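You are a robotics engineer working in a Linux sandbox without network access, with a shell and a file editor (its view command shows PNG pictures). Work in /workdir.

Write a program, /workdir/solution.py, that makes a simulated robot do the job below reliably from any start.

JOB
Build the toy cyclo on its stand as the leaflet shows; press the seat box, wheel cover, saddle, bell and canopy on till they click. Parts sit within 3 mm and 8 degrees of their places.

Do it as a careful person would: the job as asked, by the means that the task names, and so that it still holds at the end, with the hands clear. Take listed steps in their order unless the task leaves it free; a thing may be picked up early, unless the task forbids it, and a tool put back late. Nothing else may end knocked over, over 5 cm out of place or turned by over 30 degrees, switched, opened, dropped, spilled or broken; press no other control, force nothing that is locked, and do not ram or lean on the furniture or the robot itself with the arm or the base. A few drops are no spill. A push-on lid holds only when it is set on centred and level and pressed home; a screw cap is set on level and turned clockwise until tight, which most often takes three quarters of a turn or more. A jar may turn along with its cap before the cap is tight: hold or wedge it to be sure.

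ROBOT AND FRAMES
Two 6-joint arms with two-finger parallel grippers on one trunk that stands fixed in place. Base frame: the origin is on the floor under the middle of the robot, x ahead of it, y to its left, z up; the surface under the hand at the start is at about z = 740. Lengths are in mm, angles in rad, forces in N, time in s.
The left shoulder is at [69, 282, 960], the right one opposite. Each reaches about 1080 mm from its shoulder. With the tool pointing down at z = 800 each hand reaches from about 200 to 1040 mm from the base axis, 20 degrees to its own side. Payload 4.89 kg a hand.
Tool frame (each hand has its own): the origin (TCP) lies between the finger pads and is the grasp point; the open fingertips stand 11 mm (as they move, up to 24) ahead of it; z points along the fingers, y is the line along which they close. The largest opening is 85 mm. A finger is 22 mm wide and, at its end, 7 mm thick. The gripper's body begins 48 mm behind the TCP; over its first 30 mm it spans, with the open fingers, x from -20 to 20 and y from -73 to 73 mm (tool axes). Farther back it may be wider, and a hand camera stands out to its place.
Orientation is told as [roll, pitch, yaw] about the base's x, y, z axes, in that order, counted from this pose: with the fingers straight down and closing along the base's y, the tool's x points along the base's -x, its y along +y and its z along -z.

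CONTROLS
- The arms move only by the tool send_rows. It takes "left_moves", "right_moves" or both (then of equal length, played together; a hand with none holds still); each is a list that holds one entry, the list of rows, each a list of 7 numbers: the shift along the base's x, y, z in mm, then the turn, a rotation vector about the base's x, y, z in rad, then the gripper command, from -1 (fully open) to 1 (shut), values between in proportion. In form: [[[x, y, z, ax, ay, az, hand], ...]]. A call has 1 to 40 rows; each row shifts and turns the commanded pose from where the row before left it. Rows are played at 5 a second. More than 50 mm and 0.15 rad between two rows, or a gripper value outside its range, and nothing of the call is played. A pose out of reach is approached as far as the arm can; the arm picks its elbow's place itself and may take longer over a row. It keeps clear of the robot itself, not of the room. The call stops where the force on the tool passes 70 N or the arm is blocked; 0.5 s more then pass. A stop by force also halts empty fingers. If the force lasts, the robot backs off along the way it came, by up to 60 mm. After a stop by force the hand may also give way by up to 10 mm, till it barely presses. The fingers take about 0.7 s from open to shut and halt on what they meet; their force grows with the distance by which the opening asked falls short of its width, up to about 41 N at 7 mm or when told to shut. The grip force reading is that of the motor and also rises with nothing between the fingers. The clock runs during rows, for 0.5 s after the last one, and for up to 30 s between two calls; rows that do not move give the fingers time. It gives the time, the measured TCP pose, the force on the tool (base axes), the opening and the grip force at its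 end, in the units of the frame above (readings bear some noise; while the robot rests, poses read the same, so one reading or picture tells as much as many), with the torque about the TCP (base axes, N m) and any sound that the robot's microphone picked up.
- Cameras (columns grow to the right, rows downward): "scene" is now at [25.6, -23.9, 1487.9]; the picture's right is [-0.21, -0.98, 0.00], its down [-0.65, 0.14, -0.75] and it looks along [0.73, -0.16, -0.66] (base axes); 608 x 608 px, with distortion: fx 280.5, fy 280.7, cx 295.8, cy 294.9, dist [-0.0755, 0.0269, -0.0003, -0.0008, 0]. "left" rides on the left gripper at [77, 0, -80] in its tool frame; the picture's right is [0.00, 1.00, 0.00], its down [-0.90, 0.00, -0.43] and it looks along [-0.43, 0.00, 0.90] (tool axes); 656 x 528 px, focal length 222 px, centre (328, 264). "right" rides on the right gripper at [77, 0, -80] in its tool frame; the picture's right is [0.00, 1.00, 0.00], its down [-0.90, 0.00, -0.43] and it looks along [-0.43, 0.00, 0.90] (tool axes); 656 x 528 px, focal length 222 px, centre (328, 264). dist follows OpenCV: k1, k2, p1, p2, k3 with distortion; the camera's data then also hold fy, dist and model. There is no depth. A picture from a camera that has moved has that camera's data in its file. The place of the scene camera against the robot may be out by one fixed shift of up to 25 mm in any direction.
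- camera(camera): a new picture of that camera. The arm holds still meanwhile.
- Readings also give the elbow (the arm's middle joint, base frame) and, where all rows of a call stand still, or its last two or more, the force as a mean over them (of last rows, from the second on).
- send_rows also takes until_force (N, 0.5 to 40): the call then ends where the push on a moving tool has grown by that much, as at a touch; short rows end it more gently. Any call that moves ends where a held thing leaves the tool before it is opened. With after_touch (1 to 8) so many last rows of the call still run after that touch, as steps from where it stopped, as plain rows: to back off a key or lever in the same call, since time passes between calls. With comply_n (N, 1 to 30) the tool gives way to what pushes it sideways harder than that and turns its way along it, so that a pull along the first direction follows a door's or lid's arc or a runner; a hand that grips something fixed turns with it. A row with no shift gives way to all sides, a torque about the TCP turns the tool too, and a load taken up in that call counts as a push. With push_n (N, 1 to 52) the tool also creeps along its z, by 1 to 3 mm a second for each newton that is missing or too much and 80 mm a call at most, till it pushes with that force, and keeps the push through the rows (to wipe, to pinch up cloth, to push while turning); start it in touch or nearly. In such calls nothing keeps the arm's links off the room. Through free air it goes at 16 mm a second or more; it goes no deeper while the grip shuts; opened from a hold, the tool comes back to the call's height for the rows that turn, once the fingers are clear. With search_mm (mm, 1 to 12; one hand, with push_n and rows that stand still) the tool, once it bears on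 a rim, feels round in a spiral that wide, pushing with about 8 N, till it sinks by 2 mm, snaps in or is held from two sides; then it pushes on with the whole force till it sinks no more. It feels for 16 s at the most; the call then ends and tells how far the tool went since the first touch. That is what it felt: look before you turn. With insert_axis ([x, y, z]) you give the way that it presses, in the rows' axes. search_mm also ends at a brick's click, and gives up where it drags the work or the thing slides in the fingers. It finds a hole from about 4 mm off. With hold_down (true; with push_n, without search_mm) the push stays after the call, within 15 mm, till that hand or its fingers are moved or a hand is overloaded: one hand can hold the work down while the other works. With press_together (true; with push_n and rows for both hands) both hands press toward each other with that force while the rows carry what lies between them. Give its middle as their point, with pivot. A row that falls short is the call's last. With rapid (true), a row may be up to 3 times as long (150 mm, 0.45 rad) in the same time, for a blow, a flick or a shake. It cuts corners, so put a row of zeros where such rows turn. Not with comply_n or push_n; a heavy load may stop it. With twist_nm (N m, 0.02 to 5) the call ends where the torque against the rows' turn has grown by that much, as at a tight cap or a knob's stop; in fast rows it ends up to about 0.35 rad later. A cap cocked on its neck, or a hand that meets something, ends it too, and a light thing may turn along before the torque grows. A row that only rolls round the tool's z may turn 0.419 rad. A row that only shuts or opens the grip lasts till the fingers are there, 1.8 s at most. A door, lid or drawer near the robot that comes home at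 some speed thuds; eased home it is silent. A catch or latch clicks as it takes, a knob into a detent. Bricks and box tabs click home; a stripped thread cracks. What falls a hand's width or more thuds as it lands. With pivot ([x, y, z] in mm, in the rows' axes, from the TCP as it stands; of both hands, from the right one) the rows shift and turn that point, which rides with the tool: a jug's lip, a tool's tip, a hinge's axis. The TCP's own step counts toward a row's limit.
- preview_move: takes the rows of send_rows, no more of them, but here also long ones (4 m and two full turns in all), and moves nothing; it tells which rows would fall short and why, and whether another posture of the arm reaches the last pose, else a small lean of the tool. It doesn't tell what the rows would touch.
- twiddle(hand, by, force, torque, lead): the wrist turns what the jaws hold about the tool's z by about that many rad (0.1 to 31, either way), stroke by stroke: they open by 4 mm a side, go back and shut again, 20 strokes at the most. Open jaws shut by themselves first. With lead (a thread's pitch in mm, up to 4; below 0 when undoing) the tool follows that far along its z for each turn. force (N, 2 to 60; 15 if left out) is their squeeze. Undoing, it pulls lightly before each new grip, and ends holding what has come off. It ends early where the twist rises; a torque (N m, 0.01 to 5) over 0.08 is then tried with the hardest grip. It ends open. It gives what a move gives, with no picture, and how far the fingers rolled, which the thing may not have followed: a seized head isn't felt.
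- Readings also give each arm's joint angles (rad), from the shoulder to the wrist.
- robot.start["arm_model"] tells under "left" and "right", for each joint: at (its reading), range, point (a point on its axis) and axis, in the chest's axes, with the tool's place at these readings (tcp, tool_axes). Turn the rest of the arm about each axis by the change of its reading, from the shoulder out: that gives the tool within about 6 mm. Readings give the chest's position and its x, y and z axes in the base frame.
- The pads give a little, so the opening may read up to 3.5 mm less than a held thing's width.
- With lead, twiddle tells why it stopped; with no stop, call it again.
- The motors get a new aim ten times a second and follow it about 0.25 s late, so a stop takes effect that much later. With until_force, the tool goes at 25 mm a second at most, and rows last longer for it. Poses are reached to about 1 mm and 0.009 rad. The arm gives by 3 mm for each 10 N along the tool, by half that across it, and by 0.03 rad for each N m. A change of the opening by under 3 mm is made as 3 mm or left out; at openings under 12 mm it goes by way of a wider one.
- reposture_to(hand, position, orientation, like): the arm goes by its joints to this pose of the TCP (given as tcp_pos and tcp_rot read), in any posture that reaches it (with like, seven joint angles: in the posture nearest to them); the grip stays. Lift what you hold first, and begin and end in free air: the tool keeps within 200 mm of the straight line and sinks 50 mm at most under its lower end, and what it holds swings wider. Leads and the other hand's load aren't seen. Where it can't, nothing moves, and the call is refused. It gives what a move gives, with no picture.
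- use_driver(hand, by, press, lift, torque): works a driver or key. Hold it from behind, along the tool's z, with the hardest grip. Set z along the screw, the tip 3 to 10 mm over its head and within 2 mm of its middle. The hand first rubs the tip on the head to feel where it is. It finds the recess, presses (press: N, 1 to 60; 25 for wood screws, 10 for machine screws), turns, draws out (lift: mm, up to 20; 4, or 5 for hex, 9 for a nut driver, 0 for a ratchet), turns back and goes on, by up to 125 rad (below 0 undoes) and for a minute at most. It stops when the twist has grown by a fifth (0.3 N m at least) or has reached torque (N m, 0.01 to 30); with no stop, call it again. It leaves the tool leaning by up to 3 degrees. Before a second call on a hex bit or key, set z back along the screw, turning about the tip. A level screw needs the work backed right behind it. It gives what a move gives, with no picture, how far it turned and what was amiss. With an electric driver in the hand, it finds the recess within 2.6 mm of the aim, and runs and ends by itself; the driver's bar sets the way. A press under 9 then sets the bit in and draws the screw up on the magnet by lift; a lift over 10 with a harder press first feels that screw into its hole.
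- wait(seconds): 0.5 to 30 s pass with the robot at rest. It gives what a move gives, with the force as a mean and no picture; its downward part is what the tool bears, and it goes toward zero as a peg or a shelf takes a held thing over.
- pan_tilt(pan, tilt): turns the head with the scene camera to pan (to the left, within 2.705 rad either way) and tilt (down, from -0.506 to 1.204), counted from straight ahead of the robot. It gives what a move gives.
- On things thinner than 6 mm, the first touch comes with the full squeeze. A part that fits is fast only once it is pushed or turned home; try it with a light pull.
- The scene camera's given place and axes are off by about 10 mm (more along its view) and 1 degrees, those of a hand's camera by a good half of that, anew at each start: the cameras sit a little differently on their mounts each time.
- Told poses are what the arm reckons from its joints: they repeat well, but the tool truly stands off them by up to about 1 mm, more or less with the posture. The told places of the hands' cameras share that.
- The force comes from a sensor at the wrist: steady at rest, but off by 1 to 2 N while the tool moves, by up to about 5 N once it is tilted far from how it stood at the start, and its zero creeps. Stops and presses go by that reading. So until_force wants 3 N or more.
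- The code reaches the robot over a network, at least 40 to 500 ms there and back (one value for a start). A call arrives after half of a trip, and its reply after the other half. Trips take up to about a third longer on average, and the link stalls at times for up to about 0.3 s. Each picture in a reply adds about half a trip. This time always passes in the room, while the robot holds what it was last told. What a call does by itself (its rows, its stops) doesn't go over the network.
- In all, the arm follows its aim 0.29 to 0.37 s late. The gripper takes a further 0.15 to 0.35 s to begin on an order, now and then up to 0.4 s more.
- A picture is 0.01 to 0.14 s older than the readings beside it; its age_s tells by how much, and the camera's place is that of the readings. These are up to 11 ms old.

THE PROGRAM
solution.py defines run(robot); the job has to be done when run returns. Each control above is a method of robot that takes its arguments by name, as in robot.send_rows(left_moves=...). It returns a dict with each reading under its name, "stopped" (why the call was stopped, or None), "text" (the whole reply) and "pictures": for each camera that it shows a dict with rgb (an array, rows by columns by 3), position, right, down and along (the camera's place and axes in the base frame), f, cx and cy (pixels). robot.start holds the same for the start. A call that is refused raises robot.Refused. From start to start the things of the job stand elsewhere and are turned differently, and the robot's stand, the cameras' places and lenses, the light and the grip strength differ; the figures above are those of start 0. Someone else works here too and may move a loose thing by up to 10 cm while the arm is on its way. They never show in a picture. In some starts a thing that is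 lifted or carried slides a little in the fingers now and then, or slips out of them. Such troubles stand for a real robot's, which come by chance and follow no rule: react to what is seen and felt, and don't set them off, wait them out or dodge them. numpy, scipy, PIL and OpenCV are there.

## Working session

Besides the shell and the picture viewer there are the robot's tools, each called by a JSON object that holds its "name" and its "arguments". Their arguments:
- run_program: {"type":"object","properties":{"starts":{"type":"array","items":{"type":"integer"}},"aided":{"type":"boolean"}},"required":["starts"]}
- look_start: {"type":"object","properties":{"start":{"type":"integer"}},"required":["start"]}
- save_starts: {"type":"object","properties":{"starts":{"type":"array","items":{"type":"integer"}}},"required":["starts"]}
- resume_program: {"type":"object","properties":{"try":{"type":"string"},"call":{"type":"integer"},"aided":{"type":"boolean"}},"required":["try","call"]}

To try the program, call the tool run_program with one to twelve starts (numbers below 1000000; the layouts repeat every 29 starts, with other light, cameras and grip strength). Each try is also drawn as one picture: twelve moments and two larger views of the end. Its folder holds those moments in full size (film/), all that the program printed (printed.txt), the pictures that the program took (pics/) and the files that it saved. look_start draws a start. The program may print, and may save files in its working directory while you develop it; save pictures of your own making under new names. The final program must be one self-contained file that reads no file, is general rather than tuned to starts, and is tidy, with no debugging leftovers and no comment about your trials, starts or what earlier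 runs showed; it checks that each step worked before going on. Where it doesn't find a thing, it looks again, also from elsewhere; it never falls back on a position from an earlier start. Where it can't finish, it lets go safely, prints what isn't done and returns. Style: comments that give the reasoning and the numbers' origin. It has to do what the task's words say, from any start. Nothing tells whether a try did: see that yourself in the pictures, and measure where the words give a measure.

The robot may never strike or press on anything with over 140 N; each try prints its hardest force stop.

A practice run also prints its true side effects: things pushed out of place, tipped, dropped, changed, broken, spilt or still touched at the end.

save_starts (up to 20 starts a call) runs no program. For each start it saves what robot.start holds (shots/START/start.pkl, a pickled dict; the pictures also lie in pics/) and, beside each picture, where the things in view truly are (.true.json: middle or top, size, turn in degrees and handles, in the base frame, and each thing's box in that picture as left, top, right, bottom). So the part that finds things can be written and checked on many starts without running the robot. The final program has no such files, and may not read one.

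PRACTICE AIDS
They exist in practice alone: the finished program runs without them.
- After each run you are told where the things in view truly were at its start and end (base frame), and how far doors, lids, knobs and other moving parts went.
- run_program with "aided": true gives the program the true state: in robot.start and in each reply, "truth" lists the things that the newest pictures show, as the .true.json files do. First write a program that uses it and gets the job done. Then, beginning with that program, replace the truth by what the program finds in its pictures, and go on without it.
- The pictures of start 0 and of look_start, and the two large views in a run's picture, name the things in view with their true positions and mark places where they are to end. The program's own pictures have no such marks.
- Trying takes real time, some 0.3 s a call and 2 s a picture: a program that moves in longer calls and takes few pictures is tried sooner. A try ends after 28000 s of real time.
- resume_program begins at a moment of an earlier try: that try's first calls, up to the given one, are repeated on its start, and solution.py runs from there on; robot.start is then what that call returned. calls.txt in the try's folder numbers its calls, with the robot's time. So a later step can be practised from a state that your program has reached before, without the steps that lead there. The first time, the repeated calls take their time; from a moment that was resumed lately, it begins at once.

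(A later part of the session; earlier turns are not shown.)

```bash
cd /workdir && cat src/h_job.py | head -520
```

```text
# ----------------------------------------------------------------------------
# The job
# ----------------------------------------------------------------------------

SURVEY_Z = TABLE_Z + 320  # the fingertips pass 40 mm above the leaflet
# x, y and forward pitch of the survey's pictures; each sees about 480 mm along x and 1000 along y.
SURVEY = {"left": [(520, 100, 0), (760, 100, 0.2), (760, 380, 0.2), (520, 380, 0)],
          "right": [(520, -170, 0), (760, -170, 0.2), (760, -480, 0.2), (520, -480, 0)]}
SURVEY_OFFSETS = ((0, 0), (-60, -50), (40, 50))  # what one survey misses, the next sees from elsewhere
# Plainly coloured things first: what is known can't be mistaken for the next thing.
SEARCH_ORDER = ("leaflet", "loaded rack", "frame", "wheel cover", "seat pad", "canopy", "handlebar",
                "backrest", "seat box", "saddle", "footrest", "bell")
MOUNT_SHIFT, MOUNT_TURN = (4, 4, 8), 0.012  # how far a hand camera may sit from its told place
REGRASP_COST = 1.5  # as bad as a tilt of 35 degrees
ENTRY = PEG_HEIGHT + 3  # a part this far above its place is just clear of the pegs
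LANDING = 9.2  # this far above its place rests a part that has missed its pegs or its grooves
CLICK_TRAVEL = 0.8  # a push fit rests about this far above its place till it clicks
PUSHES = (8, 12, 16, 22, 30, 40, 52)  # N; push fits take 5 to 45
HOLD_POINT = (-22, 0, 27.8)  # on the seat box, in front of its square peg
BACKREST_TOE = np.array([22.1, 0, 44])  # the foot's front edge, over which the canopy's weight tips it
ATTEMPTS = 16  # steps for one part; one that has fallen on its back takes four


class Load:
    """The part in a hand."""

    def __init__(self, name, hop, T):
        self.name, self.hop, self.arm = name, hop, hop.arm
        # The pads centre the part and turn it square to them; it keeps only its place in their plane.
        off = inv(self.arm.tool) @ T @ hop.grasp.tool
        self.settled = pose(off[:3, 3] * (1, 0, 1), rot(rotvec(off) * Y)) @ inv(hop.grasp.tool)
        self.grip = self.settled  # its pose in the tool's axes: as last measured, and as it lay before that
        self.has_slid = False
        self.recognised = True

    @property
    def pose(self):
        return self.arm.tool @ self.grip

    def move(self, T, **options):
        return self.arm.move(T @ inv(self.grip), **options)

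    def correct_height(self, by):
        """One picture tells little of a slide along its line of sight; a height that was felt tells the rest."""
        sight = apply(self.grip, SHAPES[self.name].middle) - CAMERA_IN_TOOL
        self.grip = self.settled = shifted(self.grip, sight * by / min(self.arm.tool[2, :3] @ sight, -0.5 * norm(sight)))


class Job:
    def __init__(self, robot):
        self.sounds = []  # heard during the present step
        self.arms = [Arm(robot, side, self.sounds) for side in ("left", "right")]
        self.poses = {}  # of all that is known
        self.table = None  # the sides of an area that surely is table
        self.load = None
        self.placed = []  # the parts that sit in their places
        self.clicked = []
        self.presses = dict.fromkeys(CLICKING, 0)
        self.sagging = None  # the canopy's pose while it hangs forward
        self.lost = {}  # parts that have strayed: where each was last, and whether it has fallen
        self.reachable = {}  # the poses at which loose parts were last checked for being hemmed in
        self.handicap = dict.fromkeys(PLACES, 0.0)  # extra costs of the grasps that have failed

    def other(self, arm):
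        return self.arms[arm is self.arms[0]]

    def without(self, name):
        return {other: T for other, T in self.poses.items() if other != name}

    def room(self, without=None):
        return Room(self.without(without))

    def place(self, name):
        return self.poses["stand"] @ pose(CYCLO_ON_STAND + PLACES[name])

    def in_rack(self, name):
        return name in IN_RACK and offset(name, self.poses[name], self.poses["rack"] @ IN_RACK[name])[0] < 8

    def freedom(self, name, shift):
        """How a thing may differ from its pose; one in the rack can slide and turn on its axle."""
        T = self.poses[name]
        if name in self.placed:
            return Freedom([name], 1.5, 0.03, pose(apply(T, SHAPES[name].middle)))
        if self.in_rack(name):
            return Freedom([name], (0.7, 2, 0.7), (0.01, 0.05, 0.02), T)
        return loose_freedom(name, T, shift)

    # ---- Moving ------------------------------------------------------------

    def travel(self, arm, goal):
        load = self.load if self.load and self.load.arm is arm else None
        way = self.room(load and load.name).way(arm, goal, self.other(arm), load and (SHAPES[load.name], load.grip))
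        if way is None:
            raise Trouble(f"no free way for the {arm.side} arm")
        if load:  # at half speed, so that a part that slips out doesn't fly or roll far
            way = [T for A, B in itertools.pairwise([arm.tool] + way) for T in (between(A, B, 0.5), B)]
        arm.follow(way)

    def park(self, arm):
        home = pose((400, arm.outside * 490, SURVEY_Z), TOOL_DOWN)
        if gap(arm.tool, home)[0] > 20:
            self.travel(arm, home)

    def look_at(self, arm, point, distance, yaw):
        """A picture of a point, from straight above if the arm reaches there, else from nearer the shoulder."""
        outward = unit((point - arm.base) * (1, 1, 0))
        room = self.room()
        for pitch, more in itertools.product((0, 0.25, 0.5, 0.75), (0, 60)):
            axes = rot(pitch * np.cross(outward, Z)) @ rot(yaw * Z) @ TOOL_DOWN
            T = pose(point + axes @ (40, 0, -distance - more), axes)  # aslant, so that the sides show too
            if arm.joints(T) is not None and room.way(arm, T, self.other(arm)):
                self.travel(arm, T)
                return [arm.look()]
        return []

    def look_round(self, point, distance, yaws):
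        """Pictures of a point from several sides, by the nearer hand."""
        arm = min(self.arms, key=lambda a: norm(a.base - point))
        self.park(self.other(arm))
        arm.set_opening(FULL_OPENING)
        return [view for yaw in yaws for view in self.look_at(arm, point, distance, yaw)]

    # ---- Looking -----------------------------------------------------------

    def survey(self, by):
        """Pictures of the whole table, taken above all that can stand on it."""
        views = []
        for arm in self.arms[::-1]:
            arm.move(pose((460, arm.outside * 490, SURVEY_Z), TOOL_DOWN))
        for arm in self.arms:
            for x, y, pitch in SURVEY[arm.side]:
                arm.move(pose((x + by[0], y + by[1], SURVEY_Z), rot(-pitch * Y) @ TOOL_DOWN))
                views.append(arm.look())
        return views

    def canvases(self, views):
        return [Canvas(view, self.poses) for view in views]

    def calibrate(self, views, names, reaches):
        """Fits the cameras' mounts together with the named things."""
        for view in views:
            view.mount = next(arm.mount for arm in self.arms if arm.side == view.side)
        mounts = [Freedom([view for view in views if view.side == arm.side], MOUNT_SHIFT, MOUNT_TURN) for arm in self.arms]
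        self.poses.update(fit(views, {name: self.poses[name] for name in names},
                              mounts + [self.freedom(name, 8) for name in names], reaches)[0])
        for arm, mount in zip(self.arms, mounts):
            arm.mount = arm.mount @ mount.motion

    def recognise(self, canvases, name, fallen=False):
        """Searches pictures for a thing, first in the ways in which it is likely to lie; tells whether it was found."""
        rests, expected = resting_poses(name), []
        if name not in PLACES:
            trials = [(rests[:1], False)] * 2  # the search is a random one
        elif fallen:  # it may even have fallen into place
            trials = [(rests, True)]
            expected = [self.place(name)] + ([self.poses["rack"] @ IN_RACK[name]] if name in IN_RACK else [])
        else:  # only the saddle is laid out on its side
            trials = [(rests[:1], False), (rests, False)][name == "saddle":]
        for sides, tumbled in trials:
            seen = find(canvases, name, self.without(name), sides, tumbled, expected)
            if seen and seen.plausible:
                if name == "loaded rack":
                    self.poses.update({"rack": seen.pose} | {part: seen.pose @ T for part, T in IN_RACK.items()})
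                else:
                    self.poses[name] = seen.pose
                return True
        return False

    def take_stock(self):
        """Finds everything, and measures how the hand cameras truly sit."""
        missing = list(SEARCH_ORDER)
        for by in SURVEY_OFFSETS:
            views = self.survey(by)
            if "stand" not in self.poses:
                # The stand is large enough to be found before the cameras are calibrated.
                seen = find(self.canvases(views), "stand", {}, resting_poses("stand")[:1])
                if not seen:
                    continue
                self.poses["stand"] = seen.pose
                self.calibrate(views, ["stand"], (14, 9, 5, 3))
            canvases = self.canvases(views)
            if not self.recognise(canvases, "stand"):
                del self.poses["stand"]
                continue
            missing = [name for name in missing if not self.recognise(canvases, name)]
            if not missing:
                break
        if not {"stand", "leaflet", "rack"} <= set(self.poses):
            raise Trouble("the stand, the rack or the leaflet isn't to be seen")
        self.table = ConvexHull(self.room().points[:, :2]).equations
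        # Only pictures with the hand turned tell a shifted camera from a shifted table.
        middle = apply(self.poses["stand"], SHAPES["stand"].middle)
        for arm in self.arms[::-1]:
            self.park(self.other(arm))
            for yaw in (1.5, -1.5):
                views += self.look_at(arm, middle, 130, yaw)
        self.calibrate(views, [name for name in self.poses if name != "leaflet"], (10, 6, 3, 2))

    def lose(self, name, fallen):
        self.lost[name] = apply(self.poses.pop(name), SHAPES[name].middle), fallen
        if name in self.placed:
            self.placed.remove(name)

    def take_roll(self, canvases, names, fallen):
        """Counts as lost those of the named parts that show neither their borders nor their paints; gives them."""
        views = [canvas.view for canvas in canvases]
        support = fit(views, self.poses, [self.freedom(name, 2.5) for name in names], (6, 4, 2))[1] if names else {}
        doubted = [name for name in names if support[name].share < 0.33 and support[name].borders > 30]
        gone = [name for name in doubted
                if sighting(canvases, name, self.without(name), self.poses[name], self.freedom(name, 2.5)).paint_share < 0.25]
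        for name in gone:
            self.lose(name, fallen)
        return gone

    def near(self, point, reach):
        return [name for name in PLACES if name in self.poses and norm(self.poses[name][:3, 3] - point) < reach]

    def seek(self, name):
        """Looks for a part that isn't where it was: round that place, then all over the table."""
        last, fallen = self.lost.get(name, (None, False))
        if last is not None:
            spot = np.r_[last[:2], TABLE_Z + 20]
            canvases = self.canvases(self.look_round(spot, 190, (1.4, 0, -1.4)))
            if canvases and self.recognise(canvases, name, fallen):
                del self.lost[name]
                if fallen:  # it may have knocked others over
                    self.take_roll(canvases, [other for other in self.near(spot, 200) if other != name], True)
                return
        for by in SURVEY_OFFSETS:
            for arm in self.arms:
                self.park(arm)
                arm.set_opening(FULL_OPENING)
            if self.recognise(self.canvases(self.survey(by)), name, fallen or by != (0, 0)):
                self.lost.pop(name, None)
                return
        raise Trouble(f"the {name} isn't to be seen")

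    def review(self, view, name):
        """Checks in a close picture that a part and its neighbours lie as planned; someone may have moved one."""
        canvases, planned, known = self.canvases([view]), self.poses[name], self.without(name)
        if self.in_rack(name):
            seen = sighting(canvases, name, known, planned, self.freedom(name, 2.5))
        elif stands(name, planned):
            seen = find(canvases, name, known, resting_poses(name)[:1], False, [planned])
        else:
            seen = find(canvases, name, known, resting_poses(name), True, [planned])
        distance, angle = offset(name, seen.pose, planned)
        if seen.paint_share + seen.support.share > 0.6:
            self.poses[name] = most_alike(name, seen.pose, planned)
        if self.poses[name] is planned or distance > 15 or angle > 0.6:  # one picture may not tell its ends apart
            self.lose(name, not stands(name, planned))
            raise Trouble(f"the {name} isn't where it was")
        neighbours = [other for other in self.near(view.camera[:3, 3], 330) if other != name and other not in self.placed]
        if gone := self.take_roll(canvases, neighbours, False):
            raise Trouble(f"not where it was: {', '.join(gone)}")
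        if distance > 3 or angle > 0.1:
            raise Trouble(f"the {name} lies otherwise than planned")

    def sight(self, view, name, T, freedom, reaches):
        """Fits a part together with the cyclo so far. Gives its pose, how its base seems shifted, and its support.

        That shift holds the arm's own error of up to 1 mm, which so drops out, and the parts' play on their pegs.
        """
        base, built = SITS_ON[name], [other for other in self.placed if other != name]
        here = pose(self.place(name)[:3, 3])
        freedoms = [freedom, Freedom(["stand"] + built, 1.0, 0.002, here),
                    Freedom(built, (0.5, 0.5, 0), (0, 0, 0.004), here)]
        if base in ("handlebar", "backrest"):
            freedoms.append(Freedom([base], (0.5, 0.5, 0), (0, 0, 0.02), here))
        poses, support = fit([view], {**self.poses, name: T}, freedoms, reaches)
        return poses[name], poses[base] @ inv(self.poses[base]), support[name]

    def measure_grip(self):
        """Measures how the part lies in the fingers, where it may have slid; gives its base's seeming shift."""
        load, view = self.load, self.load.arm.look()
        tool = load.arm.tool

        def supposing(T, spread):
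            sliding = Freedom([load.name], (spread, 0.5, spread), (0.01, 0.02 * spread, 0.01), tool)
            return self.sight(view, load.name, T, sliding, (8, 5, 3, 2) if spread > 1 else (5, 3, 2))

        T, shift, support = still = supposing(tool @ load.settled, 0.7)
        if support.share < 0.8:
            canvas = Canvas(view, self.without(load.name))
            canvas.explain(self.without(load.name))
            guesses = [tool @ load.settled, *search_between_pads(canvas, load.name, tool @ load.settled, tool)]
            slid = max((supposing(guess, 3) for guess in guesses), key=lambda fitted: fitted[2].evidence)
            T, shift, support = slid if slid[2].evidence > support.evidence + 3 + 0.05 * support.borders else still
        load.grip, load.recognised = inv(tool) @ T, support.share > 0.3 or support.borders < 15
        if T is not still[0]:
            load.has_slid |= offset(load.name, load.grip, load.settled)[0] > 2
            load.settled = load.grip
        return shift

    def check_seat(self, view, name):
        """Makes sure that a part that was let go sits in its place."""
        place = self.poses[name]
        toe = apply(self.poses["stand"], CYCLO_ON_STAND + BACKREST_TOE)
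        guesses = [turned(place, -sag * DEG * place[:3, 1], toe) for sag in ((0, 3, 6) if name == "canopy" else (0,))]
        resting = [Freedom([name], 2, 0.04, pose(apply(T, SHAPES[name].middle))) for T in guesses]
        T, shift, support = max((self.sight(view, name, *guess, (6, 4, 2)) for guess in zip(guesses, resting)),
                                key=lambda fitted: fitted[2].evidence)
        distance, angle = offset(name, T, shift @ place)
        if name == "canopy" and support.share > 0.5 and distance < 14:
            forward = (apply(shift @ place, SHAPES[name].middle) - apply(T, SHAPES[name].middle)) @ place[:3, 0]
            self.sagging = T if forward > 2.5 else None
        elif distance > 4 or angle > 7 * DEG or "thud" in self.sounds:
            self.lose(name, True)
        else:
            self.take_roll(self.canvases([view]), [name], True)
        if name not in self.placed:
            raise Trouble(f"the {name} doesn't sit in its place")

    # ---- Planning ----------------------------------------------------------

    def free_spots(self, name, room):
        """Three places for setting a part down: roomy, near, and apart from each other."""
        grid = np.mgrid[380:800:25, -400:400:25].reshape(2, -1).T
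        grid = grid[(grid @ self.table[:, :2].T + self.table[:, 2]).max(1) < -SHAPES[name].radius / 2]
        free = np.minimum(cKDTree(room.points[:, :2]).query(grid)[0] - SHAPES[name].radius, 70)
        score = free - 0.05 * norm(grid - self.poses[name][:2, 3]) - 0.05 * norm(grid - (550, 0))
        spots = []
        for k in np.argsort(-score):
            if free[k] > 12 and len(spots) < 3 and all(norm(grid[k] - spot) > 150 for spot in spots):
                spots.append(grid[k])
        return spots

    def hemmed_in(self):
        """A loose part that will be much harder to reach once the parts before it are on the cyclo, or None."""
        later = dict(self.poses)
        for name in PLACES:
            T = later.pop(name, None)
            if T is not None and name not in self.placed and name not in IN_RACK and self.reachable.get(name) is not T:
                self.reachable[name] = T
                then = Room(later).best_hop(self.arms, name, T, [T], False, 0)
                if not then or then.cost > 4:
                    if self.room(without=name).best_hop(self.arms, name, T, [T], False, 0, then.cost - 3 if then else np.inf):
                        return name
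            later[name] = self.place(name)
        return None

    def plan(self, name, aside):
        """The next carry of a part: straight to its place if a good grasp serves both ends, unless it is to go aside."""
        room, start = self.room(without=name), self.poses[name]
        goals = [self.place(name) @ same for same in SAME_AFTER[name]]
        spots, rests = self.free_spots(name, room), resting_poses(name)

        def best_hop(start, ends, worst=np.inf):
            return room.best_hop(self.arms, name, start, ends, ends is goals, self.handicap[name], worst)

        def on_spots(rest):
            return [pose((*spot, 0), rot(k * np.pi / 4 * Z)) @ rest for spot in spots for k in range(8)]

        def by_way_of_standing(start, worst=np.inf):
            """A carry that stands the part upright, from where it can be put on; wheels go into their rack."""
            if name in IN_RACK:
                ends = [self.poses["rack"] @ IN_RACK[name] @ same @ pose(axes=rot(k * np.pi / 6 * Y))
                        for same in SAME_AFTER[name] for k in range(12)]
            else:
                ends = on_spots(rests[0])
            while ends and (hop := best_hop(start, ends, worst - 1.2)):
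                if best_hop(hop.end.part, goals, worst - hop.cost):
                    return hop
                ends = [end for end in ends if end is not hop.end.part]
            return None

        if name in ROUND and not stands(name, start) and not self.in_rack(name):
            # How it is spun doesn't matter, so it counts as being as near to upright as can be.
            axis = ROUND[name]
            start = self.poses[name] = most_alike(name, start, pose(axes=swing_onto(axis, start[:3, :3] @ axis)))
        direct = None if aside else best_hop(start, goals)
        if direct and self.in_rack(name):
            return direct
        if hop := by_way_of_standing(start, direct.cost - REGRASP_COST if direct else np.inf) or direct:
            return hop
        # Hemmed in or upside down: first into the open, on the side that it lies on if that will do.
        for rest in sorted(rests, key=lambda rest: -rest[2, :3] @ start[2, :3]):
            for end in on_spots(rest):
                if (hop := best_hop(start, [end])) and by_way_of_standing(end):
                    return hop
        self.lose(name, True)  # perhaps it was seen wrongly
        raise Trouble(f"no grasp reaches the {name}")

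    # ---- Handling ----------------------------------------------------------

    def approach(self, hop):
        """Brings the open hand over a part; gives a picture of it."""
        arm, tool = hop.arm, hop.start.part @ hop.grasp.tool
        self.park(self.other(arm))
        if hop.start.opening < arm.opening - 3:
            arm.set_opening(hop.start.opening)
        self.travel(arm, shifted(tool, LOOK_BACK * way_out(tool)))
        arm.set_opening(hop.start.opening)
        return arm.look()

    def grasp(self, name, hop, T):
        """Goes down round the part at T, has a last look from there, and shuts the fingers."""
        arm, tool = hop.arm, T @ hop.grasp.tool
        arm.move(shifted(tool, 50 * way_out(tool)))
        try:
            if arm.move(tool, step=5, until_force=5):
                raise Trouble(f"the fingers met something on their way to the {name}")
            if name not in self.placed:
                fitted, support = fit([arm.look()], self.poses, [self.freedom(name, 1.5)], (5, 3, 2))
                if support[name].share > 0.33:
                    T = most_alike(name, fitted[name], T)
                if gap(arm.tool, T @ hop.grasp.tool)[0] > 0.8:
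                    arm.move(T @ hop.grasp.tool)
            arm.set_opening(0)
            if not -3.5 < arm.opening - hop.grasp.width < 2:
                raise Trouble(f"the fingers closed to {arm.opening:.0f} mm, not {hop.grasp.width:.0f}, on the {name}")
        except Trouble:
            self.back_out(arm, hop.start.opening)
            raise
        self.load = Load(name, hop, T)

    def back_out(self, arm, opening):
        arm.set_opening(opening)
        arm.move(shifted(arm.tool, LOOK_BACK * way_out(arm.tool)), step=15)

    def let_go(self, opening, T):
        load, self.load = self.load, None
        self.poses[load.name] = T
        self.back_out(load.arm, opening)

    def carry_over(self, goal):
        """Lifts the held part clear and carries it over a goal; gives its height there."""
        load, room = self.load, self.room(without=self.load.name)
        load.move(shifted(load.pose, room.rise(load.name, load.pose) * Z), step=12)
        height = room.rise(load.name, goal)
        self.travel(load.arm, shifted(goal, height * Z) @ inv(load.grip))
        return height

    def set_down(self, stop):
        self.carry_over(stop.part)
        self.measure_grip()
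        self.load.move(shifted(stop.part, 10 * Z), step=8, until_force=5)
        self.load.move(shifted(stop.part, -1.5 * Z), step=1, until_force=3)
        self.let_go(stop.opening, stop.part)

    def line_up(self, place, height):
        """Brings the held part just over its pegs; gives its place as this arm sees it."""
        load = self.load
        for _ in range(4):
            seen = self.measure_grip() @ place
            if not load.recognised:
                raise Trouble(f"the {load.name} isn't recognised in the fingers")
            distance, angle = gap(load.pose, shifted(seen, height * Z))
            load.move(shifted(seen, height * Z))
            entry = ENTRY + 3 * load.has_slid
            if height != entry:
                height = entry
                load.move(shifted(seen, height * Z), step=6, until_force=5)
            elif distance < 1.5 and angle < 1.5 * DEG:
                break
        return seen

    def lower(self, seen):
        """Lowers the held part onto its pegs; tells whether it went on."""
        load = self.load
        for force in (4, 6):  # the first touch may be a peg's chamfer
            load.move(shifted(seen, CLICK_TRAVEL * (load.name in CLICKING) * Z), step=1.5, until_force=force)
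            above = (load.pose - seen)[2, 3]
            if above < 3:
                break
        else:
            if load.has_slid:
                load.correct_height(LANDING - above)
            return False
        if load.name == "bell" and load.has_slid:  # it is too small to be measured surely; only its click is proof
            self.push(load.arm, 22)
            return "snap" in self.sounds
        return True

    def put_on(self, stop):
        """Puts the held part in its place; if it lands on top of its pegs, tries a little aside."""
        name, arm = self.load.name, self.load.arm
        height = self.carry_over(stop.part)
        for aside in ((0, 0), (0, 0), (1.2, 0), (-1.2, 0), (0, 1.2), (0, -1.2)):
            seen = self.line_up(shifted(stop.part, (*aside, 0)), height)
            if self.lower(seen):
                break
            height = ENTRY + 6
            self.load.move(shifted(seen, height * Z), step=6)
        else:
            raise Trouble(f"the {name} doesn't go onto its pegs")
        if name == "canopy":  # let go, it would tip forward; the grip bears 30 N along the pads
            self.push(arm, 30)
            self.lean_back(seen, 1.2 * DEG)
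        self.placed.append(name)
        self.let_go(stop.opening, stop.part)
        self.check_seat(arm.look(), name)

    def lean_back(self, seen, angle):
        """Leans the held canopy back till the backrest's foot bears against its pegs.

        The canopy's weight tips the backrest forward as far as the play on the pegs allows,
        which puts the canopy 6 mm out. With that play taken up, it stays upright.
        """
        self.load.arm.send(np.zeros((4, 6)), push_n=2)
        T = turned(seen, angle * seen[:3, 1], apply(seen, CLICKING["canopy"]) - 10 * Z)
        self.load.move(shifted(T, -0.5 * seen[:3, 0] + (self.load.pose - seen)[2, 3] * Z))

    def right_canopy(self):
        place = self.poses["canopy"]
        hop = self.room(without="canopy").best_hop(self.arms, "canopy", place, [place], True, 0)
        if not hop:
            raise Trouble("no grasp reaches the canopy")
        self.check_seat(self.approach(hop), "canopy")
        if self.sagging is not None:
            self.grasp("canopy", hop, self.sagging)
            try:
                seen = self.measure_grip() @ place
                self.load.move(seen, step=2)
                self.lean_back(seen, 1.8 * DEG)
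            finally:
                self.let_go(hop.end.opening, place)
            self.check_seat(hop.arm.look(), "canopy")
```

```bash
cd /workdir && sed -n 520,700p src/h_job.py; cat src/g_plan.py
```

```text
            self.check_seat(hop.arm.look(), "canopy")

    def push(self, arm, most, beyond=1):
        """Raises the push step by step till the click, and so many steps beyond, to drive the part right home."""
        for force in PUSHES:
            beyond -= "snap" in self.sounds
            if force <= most and beyond >= 0:
                arm.send(np.zeros((4, 6)), push_n=force)

    def touch(self, arm, name, point):
        """Sets the shut fingertips on a point of a part, their narrow side along the cyclo."""
        axes = [self.poses["stand"][:3, :3] @ rot(yaw * Z) @ TOOL_DOWN for yaw in (np.pi / 2, -np.pi / 2)]
        tool = pose(apply(self.place(name), point) + fingertip(0) * Z, min(axes, key=lambda a: a[0, 0]))
        arm.set_opening(0)
        self.travel(arm, shifted(tool, 25 * Z))
        arm.move(shifted(tool, 12 * Z))
        if not arm.move(shifted(tool, -4 * Z), step=1.5, until_force=3) or (arm.tool - tool)[2, 3] > 6:
            self.lose(name, True)
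            raise Trouble(f"the {name} isn't felt at its height")

    def press_home(self, name):
        """Presses a part with the fingertips till it clicks; if it has popped off again, with all force."""
        arm = min(self.arms, key=lambda a: norm((a.tool - self.place(name))[:3, 3]))
        pressing = []
        try:
            if name == "wheel cover":
                # It lies 56 mm behind the stand's rear post, so a push on it would lever the frame's front up.
                holder = min(self.arms, key=lambda a: a.outside * self.poses["stand"][1, 0])
                arm = self.other(holder)
                pressing.append(holder)
                self.touch(holder, "seat box", HOLD_POINT)
                holder.send(np.zeros((5, 6)), push_n=25, hold_down=True)
            else:
                self.park(self.other(arm))
            pressing.append(arm)
            self.touch(arm, name, CLICKING[name])
            self.push(arm, max(PUSHES), len(PUSHES) if self.presses[name] else 1)
            self.presses[name] += 1
        finally:
            for one in reversed(pressing):
                one.move(shifted(one.tool, 60 * Z), step=12)
        if "snap" not in self.sounds or name == "canopy":
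            arm.set_opening(FULL_OPENING)
            self.check_seat(arm.look(), name)
        if self.sounds[-1:] != ["snap"]:
            raise Trouble(f"the {name} isn't fast")

    def take_off(self, name):
        """Lays a part aside that won't get fast, for a fresh start."""
        self.presses[name] = 0
        self.placed.remove(name)
        self.carry(name, aside=True)
        if name == "wheel cover":  # it rides on the wheel's hub if that is over 1 mm off centre
            self.placed.remove("single wheel")
            self.carry("single wheel")

    def carry(self, name, aside=False):
        """One carry of a part toward its place."""
        self.clicked = [other for other in self.clicked if other != name]
        hop = self.plan(name, aside)
        self.review(self.approach(hop), name)
        try:
            self.grasp(name, hop, self.poses[name])
            self.put_on(hop.end) if hop.final else self.set_down(hop.end)
        except Trouble:
            tools = np.array([grasp.tool[:3, :3] for grasp in grasps(name)])
            self.handicap[name] += 0.7 * ((tools * hop.grasp.tool[:3, :3]).sum((1, 2)) > 2.8)  # within 25 degrees
            raise

    def empty_hand(self):
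        """After a trouble: a part that is still held goes back to where it came from."""
        load, arm = self.load, self.load.arm
        arm.send(np.zeros((3, 6)))
        if arm.opening > load.hop.grasp.width - 4:
            self.set_down(load.hop.start)
        else:
            self.poses[load.name], self.load = load.pose, None
            self.lose(load.name, True)
            arm.move(shifted(arm.tool, LOOK_BACK * way_out(arm.tool)), step=15)

    # ---- The whole ---------------------------------------------------------

    def undone(self):
        return [name for name in PLACES if name not in self.placed or name in CLICKING and name not in self.clicked
                or name == "canopy" and self.sagging is not None]

    def advance(self, name):
        """The next step for a part."""
        if self.load:
            self.empty_hand()
        elif self.lost or name not in self.poses:
            self.seek(next(iter(self.lost), name))
        elif name not in self.placed:
            distance, angle = offset(name, self.poses[name], self.place(name))
            if distance < 2.5 and angle < 4 * DEG:
                self.poses[name] = self.place(name)
                self.placed.append(name)
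            elif early := self.hemmed_in():
                self.carry(early, aside=True)
            else:
                self.carry(name)
        elif name in self.clicked:
            self.right_canopy()
        elif self.presses[name] < 3:
            self.press_home(name)
        else:
            self.take_off(name)

    def book_sounds(self, name):
        """A snap has fastened the part in hand; a pop has freed the last one that was fastened."""
        for sound in self.sounds:
            if sound == "pop":
                del self.clicked[-1:]
            elif sound == "snap" and name in CLICKING and name not in self.clicked:
                self.clicked.append(name)
        self.sounds.clear()

    def inspect(self):
        """A last look at the whole cyclo from both sides."""
        views = self.look_round(apply(self.place("frame"), (70, 0, 60)), 150, (0, 3))
        if views:
            self.check_seat(views[0], "canopy")
            self.take_roll(self.canvases(views), [name for name in PLACES if name != "canopy"], True)

    def build(self):
        self.take_stock()
        steps = dict.fromkeys(PLACES, 0)
        while undone := self.undone():
            name = undone[0]
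            steps[name] += 1
            if steps[name] > ATTEMPTS:
                raise Trouble(f"gave up on the {name}")
            try:
                try:
                    self.advance(name)
                finally:
                    self.book_sounds(name)
                if not self.undone():
                    self.inspect()
            except Trouble as trouble:
                print(f"{name}: {trouble}")

    def withdraw(self):
        """Sets down what is still held and takes both hands clear."""
        for step in [self.empty_hand] * bool(self.load) + [functools.partial(self.park, arm) for arm in self.arms]:
            try:
                step()
            except Trouble as trouble:
                print(trouble)


def run(robot):
    job = Job(robot)
    try:
        job.build()
    except Trouble as trouble:
        print(trouble)
    if job.table is not None:
        job.withdraw()
    print(f"Not done: {', '.join(job.undone())}." if job.undone() else "The cyclo is built.")


# ----------------------------------------------------------------------------
# Planning grasps and ways
# ----------------------------------------------------------------------------

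def across_disc(y, diameter, bites):
    """Pinches on a disc's rim, for when it has fallen on its side."""
    return [((0, y, 0), rot(k * 30 * DEG * Y) @ X, diameter, bites, 2) for k in range(6)]


# Per part, the pairs of faces that the pads can take: a point between them, the closing axis,
# the width, how far the fingertips may reach past that point (best first), and a cost.
PINCHES = {
    "frame": [((55, 0, 8), Y, 21.8, (4, 0), 0), ((20, 0, 8), Y, 53.8, (4, 0), 1)],
    "single wheel": [((0, 0, 0), Y, 9.3, (-16, -23, -28), 0)] + across_disc(0, 79.8, (4, 1)),
    "pedal crank": [((0, 0, 0), Y, 36, (-5.5, -7.5), 0)] + across_disc(15, 27.8, (3,)) + across_disc(-15, 27.8, (3,)),
    "front wheel pair": [pinch for y in (50, -50)
                         for pinch in [((0, y, 0), Y, 9.3, (-16, -23, -28), 0)] + across_disc(y, 79.8, (4,))],
    "seat box": [((0, 0, 14), Y, 53.6, (4, -2), 0), ((0, 0, 14), X, 67.6, (4, -2), 0.2)],
    "wheel cover": [((0, 0, 22), Y, 46.8, (8, 0), 0)],
    "footrest": [((0, 0, 8), Y, 53.6, (4, 0), 0), ((0, 0, 8), X, 31.8, (4,), 2)],
    "saddle": [((-2.2, 0, 62), X, 43.2, (9, 4, 1), 0), ((0, 0, 7), X, 37.8, (4, 1), 0.3),
               ((0, 0, 7), Y, 19.8, (4, 1), 0.3)],
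    "seat pad": [((0, 0, 8.5), Y, 49.6, (4.5, 0), 0), ((0, 0, 8.5), X, 49.6, (4.5, 0), 0)],
    "handlebar": [((0, 0, 74), X, 19.8, (12, 4), 0), ((0, 0, 45), X, 19.8, (8,), 1), ((0, 0, 45), Y, 19.8, (8,), 1)],
    "bell": [((0, 0, 7), rot(k * 30 * DEG * Z) @ Y, 17.9, (4.5, 2, 0), 0) for k in range(6)],
    "backrest": [((0, 0, 65), Y, 53.8, (12, 4), 0), ((0, 0, 73), X, 13.8, (6,), 0.5), ((0, 0, 40), Y, 53.8, (4,), 1)],
    "canopy": [((30, 0, 9.5), Y, 53.8, (6, 2), 0), ((0, 0, 9.5), Y, 53.8, (6, 2), 2)],
}
STEEPEST_TILT = 62 * DEG  # beyond this the wrist meets the table
STEEPEST_LEAN = 25 * DEG  # of the closing axis out of the level
FINAL_TILT_WEIGHT = 3  # seen aslant, a held part's lean is unsure by degrees, and then it binds on its pegs
TALLEST = 90.0  # of the loose parts
LOOK_BACK = 70.0  # from this far a part lies in the middle of the hand's picture
SLIDE = 24.0  # a part that slides farther than this in the fingers leaves them
PLAY = (10, 7, 5, 3.5, 2.5)  # by how much each open finger may stand off the part, best first


class Grasp(NamedTuple):
    tool: np.ndarray  # in the part's axes
    width: float
    cost: float


class Stop(NamedTuple):
    """An arm with a grasp at one pose of the part."""
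    part: np.ndarray
    opening: float
    cost: float


class Hop(NamedTuple):
    """One carry of a part: to its place (final), or to the table for another grasp."""
    arm: Arm
    grasp: Grasp
    start: Stop
    end: Stop
    final: bool
    cost: float


@functools.cache
def grasps(name):
    """Each pinch from all round; set off sideways, a tilted pad gets deeper with its corner."""
    found = []
    for point, axis, width, bites, cost in PINCHES[name]:
        for angle, (rank, bite), aside in itertools.product(np.arange(48) * 7.5 * DEG, enumerate(bites), (0, 6, -6)):
            ahead = rot(angle * axis) @ (-Z if abs(axis[2]) < 0.01 else Y)
            for y in (axis, -axis):
                axes = np.c_[np.cross(y, ahead), y, ahead]
                tool = pose(point + axes @ (aside, 0, bite - fingertip(width)), axes)
                found.append(Grasp(tool, width, cost + 0.4 * rank + 0.1 * abs(aside)))
    return found


def way_out(tool):
    """The most upward direction in which open fingers slide off what lies between them."""
    return unit(Z - tool[2, 1] * tool[:3, 1])


def tilt_cost(tools):
    """A tool that points straight down is best; endless if it tilts too far."""
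    tilt = np.arccos(np.clip(-tools[..., 2, 2], -1, 1))
    usable = (tilt < STEEPEST_TILT) & (np.abs(tools[..., 2, 1]) < np.sin(STEEPEST_LEAN))
    return np.where(usable, (tilt / (35 * DEG)) ** 2 + tilt / (60 * DEG), np.inf)


class Room:
    """What the arms have to keep clear of: the table, the things on it, and the wall behind."""

    def __init__(self, poses):
        self.points = np.vstack([apply(T, SHAPES[name].points) for name, T in poses.items()])
        self.tree, self.stops = cKDTree(self.points), {}
        self.wall = apply(poses["leaflet"], SHAPES["leaflet"].corners)[:, 0].max() + 30  # it stands before the wall

    def clearance(self, solids, T):
        """From the things and the wall, and from the table."""
        corners = apply(T, np.vstack([s.corners for s in solids]))
        near = self.points[((self.points > corners.min(0) - 30) & (self.points < corners.max(0) + 30)).all(1)]
        return min(clearance(solids, T, near), self.wall - corners[:, 0].max()), corners[:, 2].min() - TABLE_Z

    def has_room_for(self, arm, T):
        spine = arm.spine(T)
        return (spine is not None and self.tree.query(spine, distance_upper_bound=100)[0].min() > LINK_RADIUS + 8
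                and spine[:, 2].min() > TABLE_Z + LINK_RADIUS + 8 and spine[:, 0].max() < self.wall - LINK_RADIUS)

    def rise(self, name, part):
        """How far above this pose a part is clear of everything, even if it slides in the fingers."""
        clear = (up for up in range(16, 110, 3) if min(self.clearance(SHAPES[name].solids, shifted(part, up * Z))) > 11)
        return next(clear, 110) + SLIDE - 11

    def stop(self, arm, name, grasp, part):
        """The opening and the cost with which an arm can take or leave a part there; None if it can't."""
        tool = part @ grasp.tool
        out = way_out(tool)
        across = max(-arm.outside * tool[1, 3], 0)  # into the other arm's half, where that one waits
        if across > 330 or any(arm.joints(shifted(tool, up * out)) is None for up in (0, LOOK_BACK)):
            return None
        shut, own, options = hand_solids(round(grasp.width)), apply(part, SHAPES[name].points), []
        if min(apply(tool, s.corners)[:, 2].min() for s in shut) < TABLE_Z + 1.8 or clearance(shut, tool, own) < -0.6:
            return None
        things = self.clearance(shut, tool)[0]
        if things < 1.2 or not self.has_room_for(arm, tool):
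            return None
        for play in PLAY:
            opening = min(grasp.width + 2 * play, FULL_OPENING)
            hand, free = hand_solids(round(opening)), min(things + 2, play + 1)
            for up in (0, 12, 25, 45, 70, 110):
                T = shifted(tool, up * out)
                free = min(free, self.clearance(hand, T)[0], clearance(hand, T, own, play) + 1)
                if free < 1.2:
                    break
            else:
                options.append((free, opening))
                if free >= min(things + 2, play):
                    break
        if not options:
            return None
        free, opening = max(options)
        return Stop(part, opening, 5 / free + across / 400)

    def best_hop(self, arms, name, start, ends, final, handicap, worst=np.inf):
        """The cheapest carry from start to one of the ends, trying the least tilted grasps first."""
        options = grasps(name)
        tools = np.array([grasp.tool for grasp in options])
        costs = (tilt_cost(start @ tools) + [grasp.cost for grasp in options] + handicap
                 + (FINAL_TILT_WEIGHT if final else 1) * np.array([tilt_cost(end @ tools) for end in ends]))
        best = None
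        for e, g in zip(*np.unravel_index(costs.argsort(None), costs.shape)):
            if costs[e, g] + 0.9 >= worst:  # each stop adds at least 0.45 for its clearance
                break
            for arm in arms:
                stops = []
                for part in (start, ends[e]):
                    # A part's turned likenesses share their stops.
                    key = arm.side, options[g].width, (np.round(np.r_[part @ tools[g], part[2:]], 3) + 0).tobytes()
                    if key not in self.stops and all(stops):
                        self.stops[key] = self.stop(arm, name, options[g], part)
                    stops.append(self.stops.get(key) and self.stops[key]._replace(part=part))
                if all(stops) and (cost := costs[e, g] + stops[0].cost + stops[1].cost) < worst:
                    best, worst = Hop(arm, options[g], *stops, final, cost), cost
        return best

    def way(self, arm, goal, other, load=None):
        """Poses up, across and down to a goal, as low as is safe; None if there is no way.

        load is a held shape with its pose in the tool's axes.
        """
        hand, start = hand_solids(round(arm.opening)), arm.tool
        beside = cKDTree(np.vstack([other.spine(other.tool), apply(other.tool, [CAMERA_IN_TOOL, -60 * Z, 0 * Z])]))

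        def clear(T, margin):
            free = self.clearance(hand, T) + (self.clearance(load[0].solids, T @ load[1]) if load else ())
            if min(free) < margin or not self.has_room_for(arm, T):
                return False
            outer = np.vstack([arm.spine(T), apply(T, [CAMERA_IN_TOOL, -60 * Z, 0 * Z])])
            return beside.query(outer)[0].min() > 2 * LINK_RADIUS + 10

        def raised(T, height):
            """Above T, drawn in toward the shoulder if the arm is too short for that."""
            inward = unit((arm.base - T[:3, 3]) * (1, 1, 0))
            above = [shifted(T, (height - T[2, 3]) * Z + pull * inward) for pull in range(0, 161, 20)]
            return next((U for U in above if arm.joints(U, slack=0.03) is not None), None)

        # The empty hand passes above all that someone may have moved; a load stays low, lest it fall far.
        lowest = max(start[2, 3], goal[2, 3], 0 if load else TABLE_Z + TALLEST + 40)
        margin = SLIDE + 6 if load else 22
        wedged = not clear(start, 0.5)  # then straight up is the way out in any case
        for height in np.arange(lowest, TABLE_Z + 420, 20):
            a, b = raised(start, height), raised(goal, height)
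            if a is None or b is None:
                continue
            across, up, down = arm.swing(a, b), line(start, a, 30), line(b, goal, 30)
            if all(clear(T, margin) for T in [a] + across) and all(clear(T, 0.5) for T in ([] if wedged else up) + down):
                return up + across + down
        return None
```

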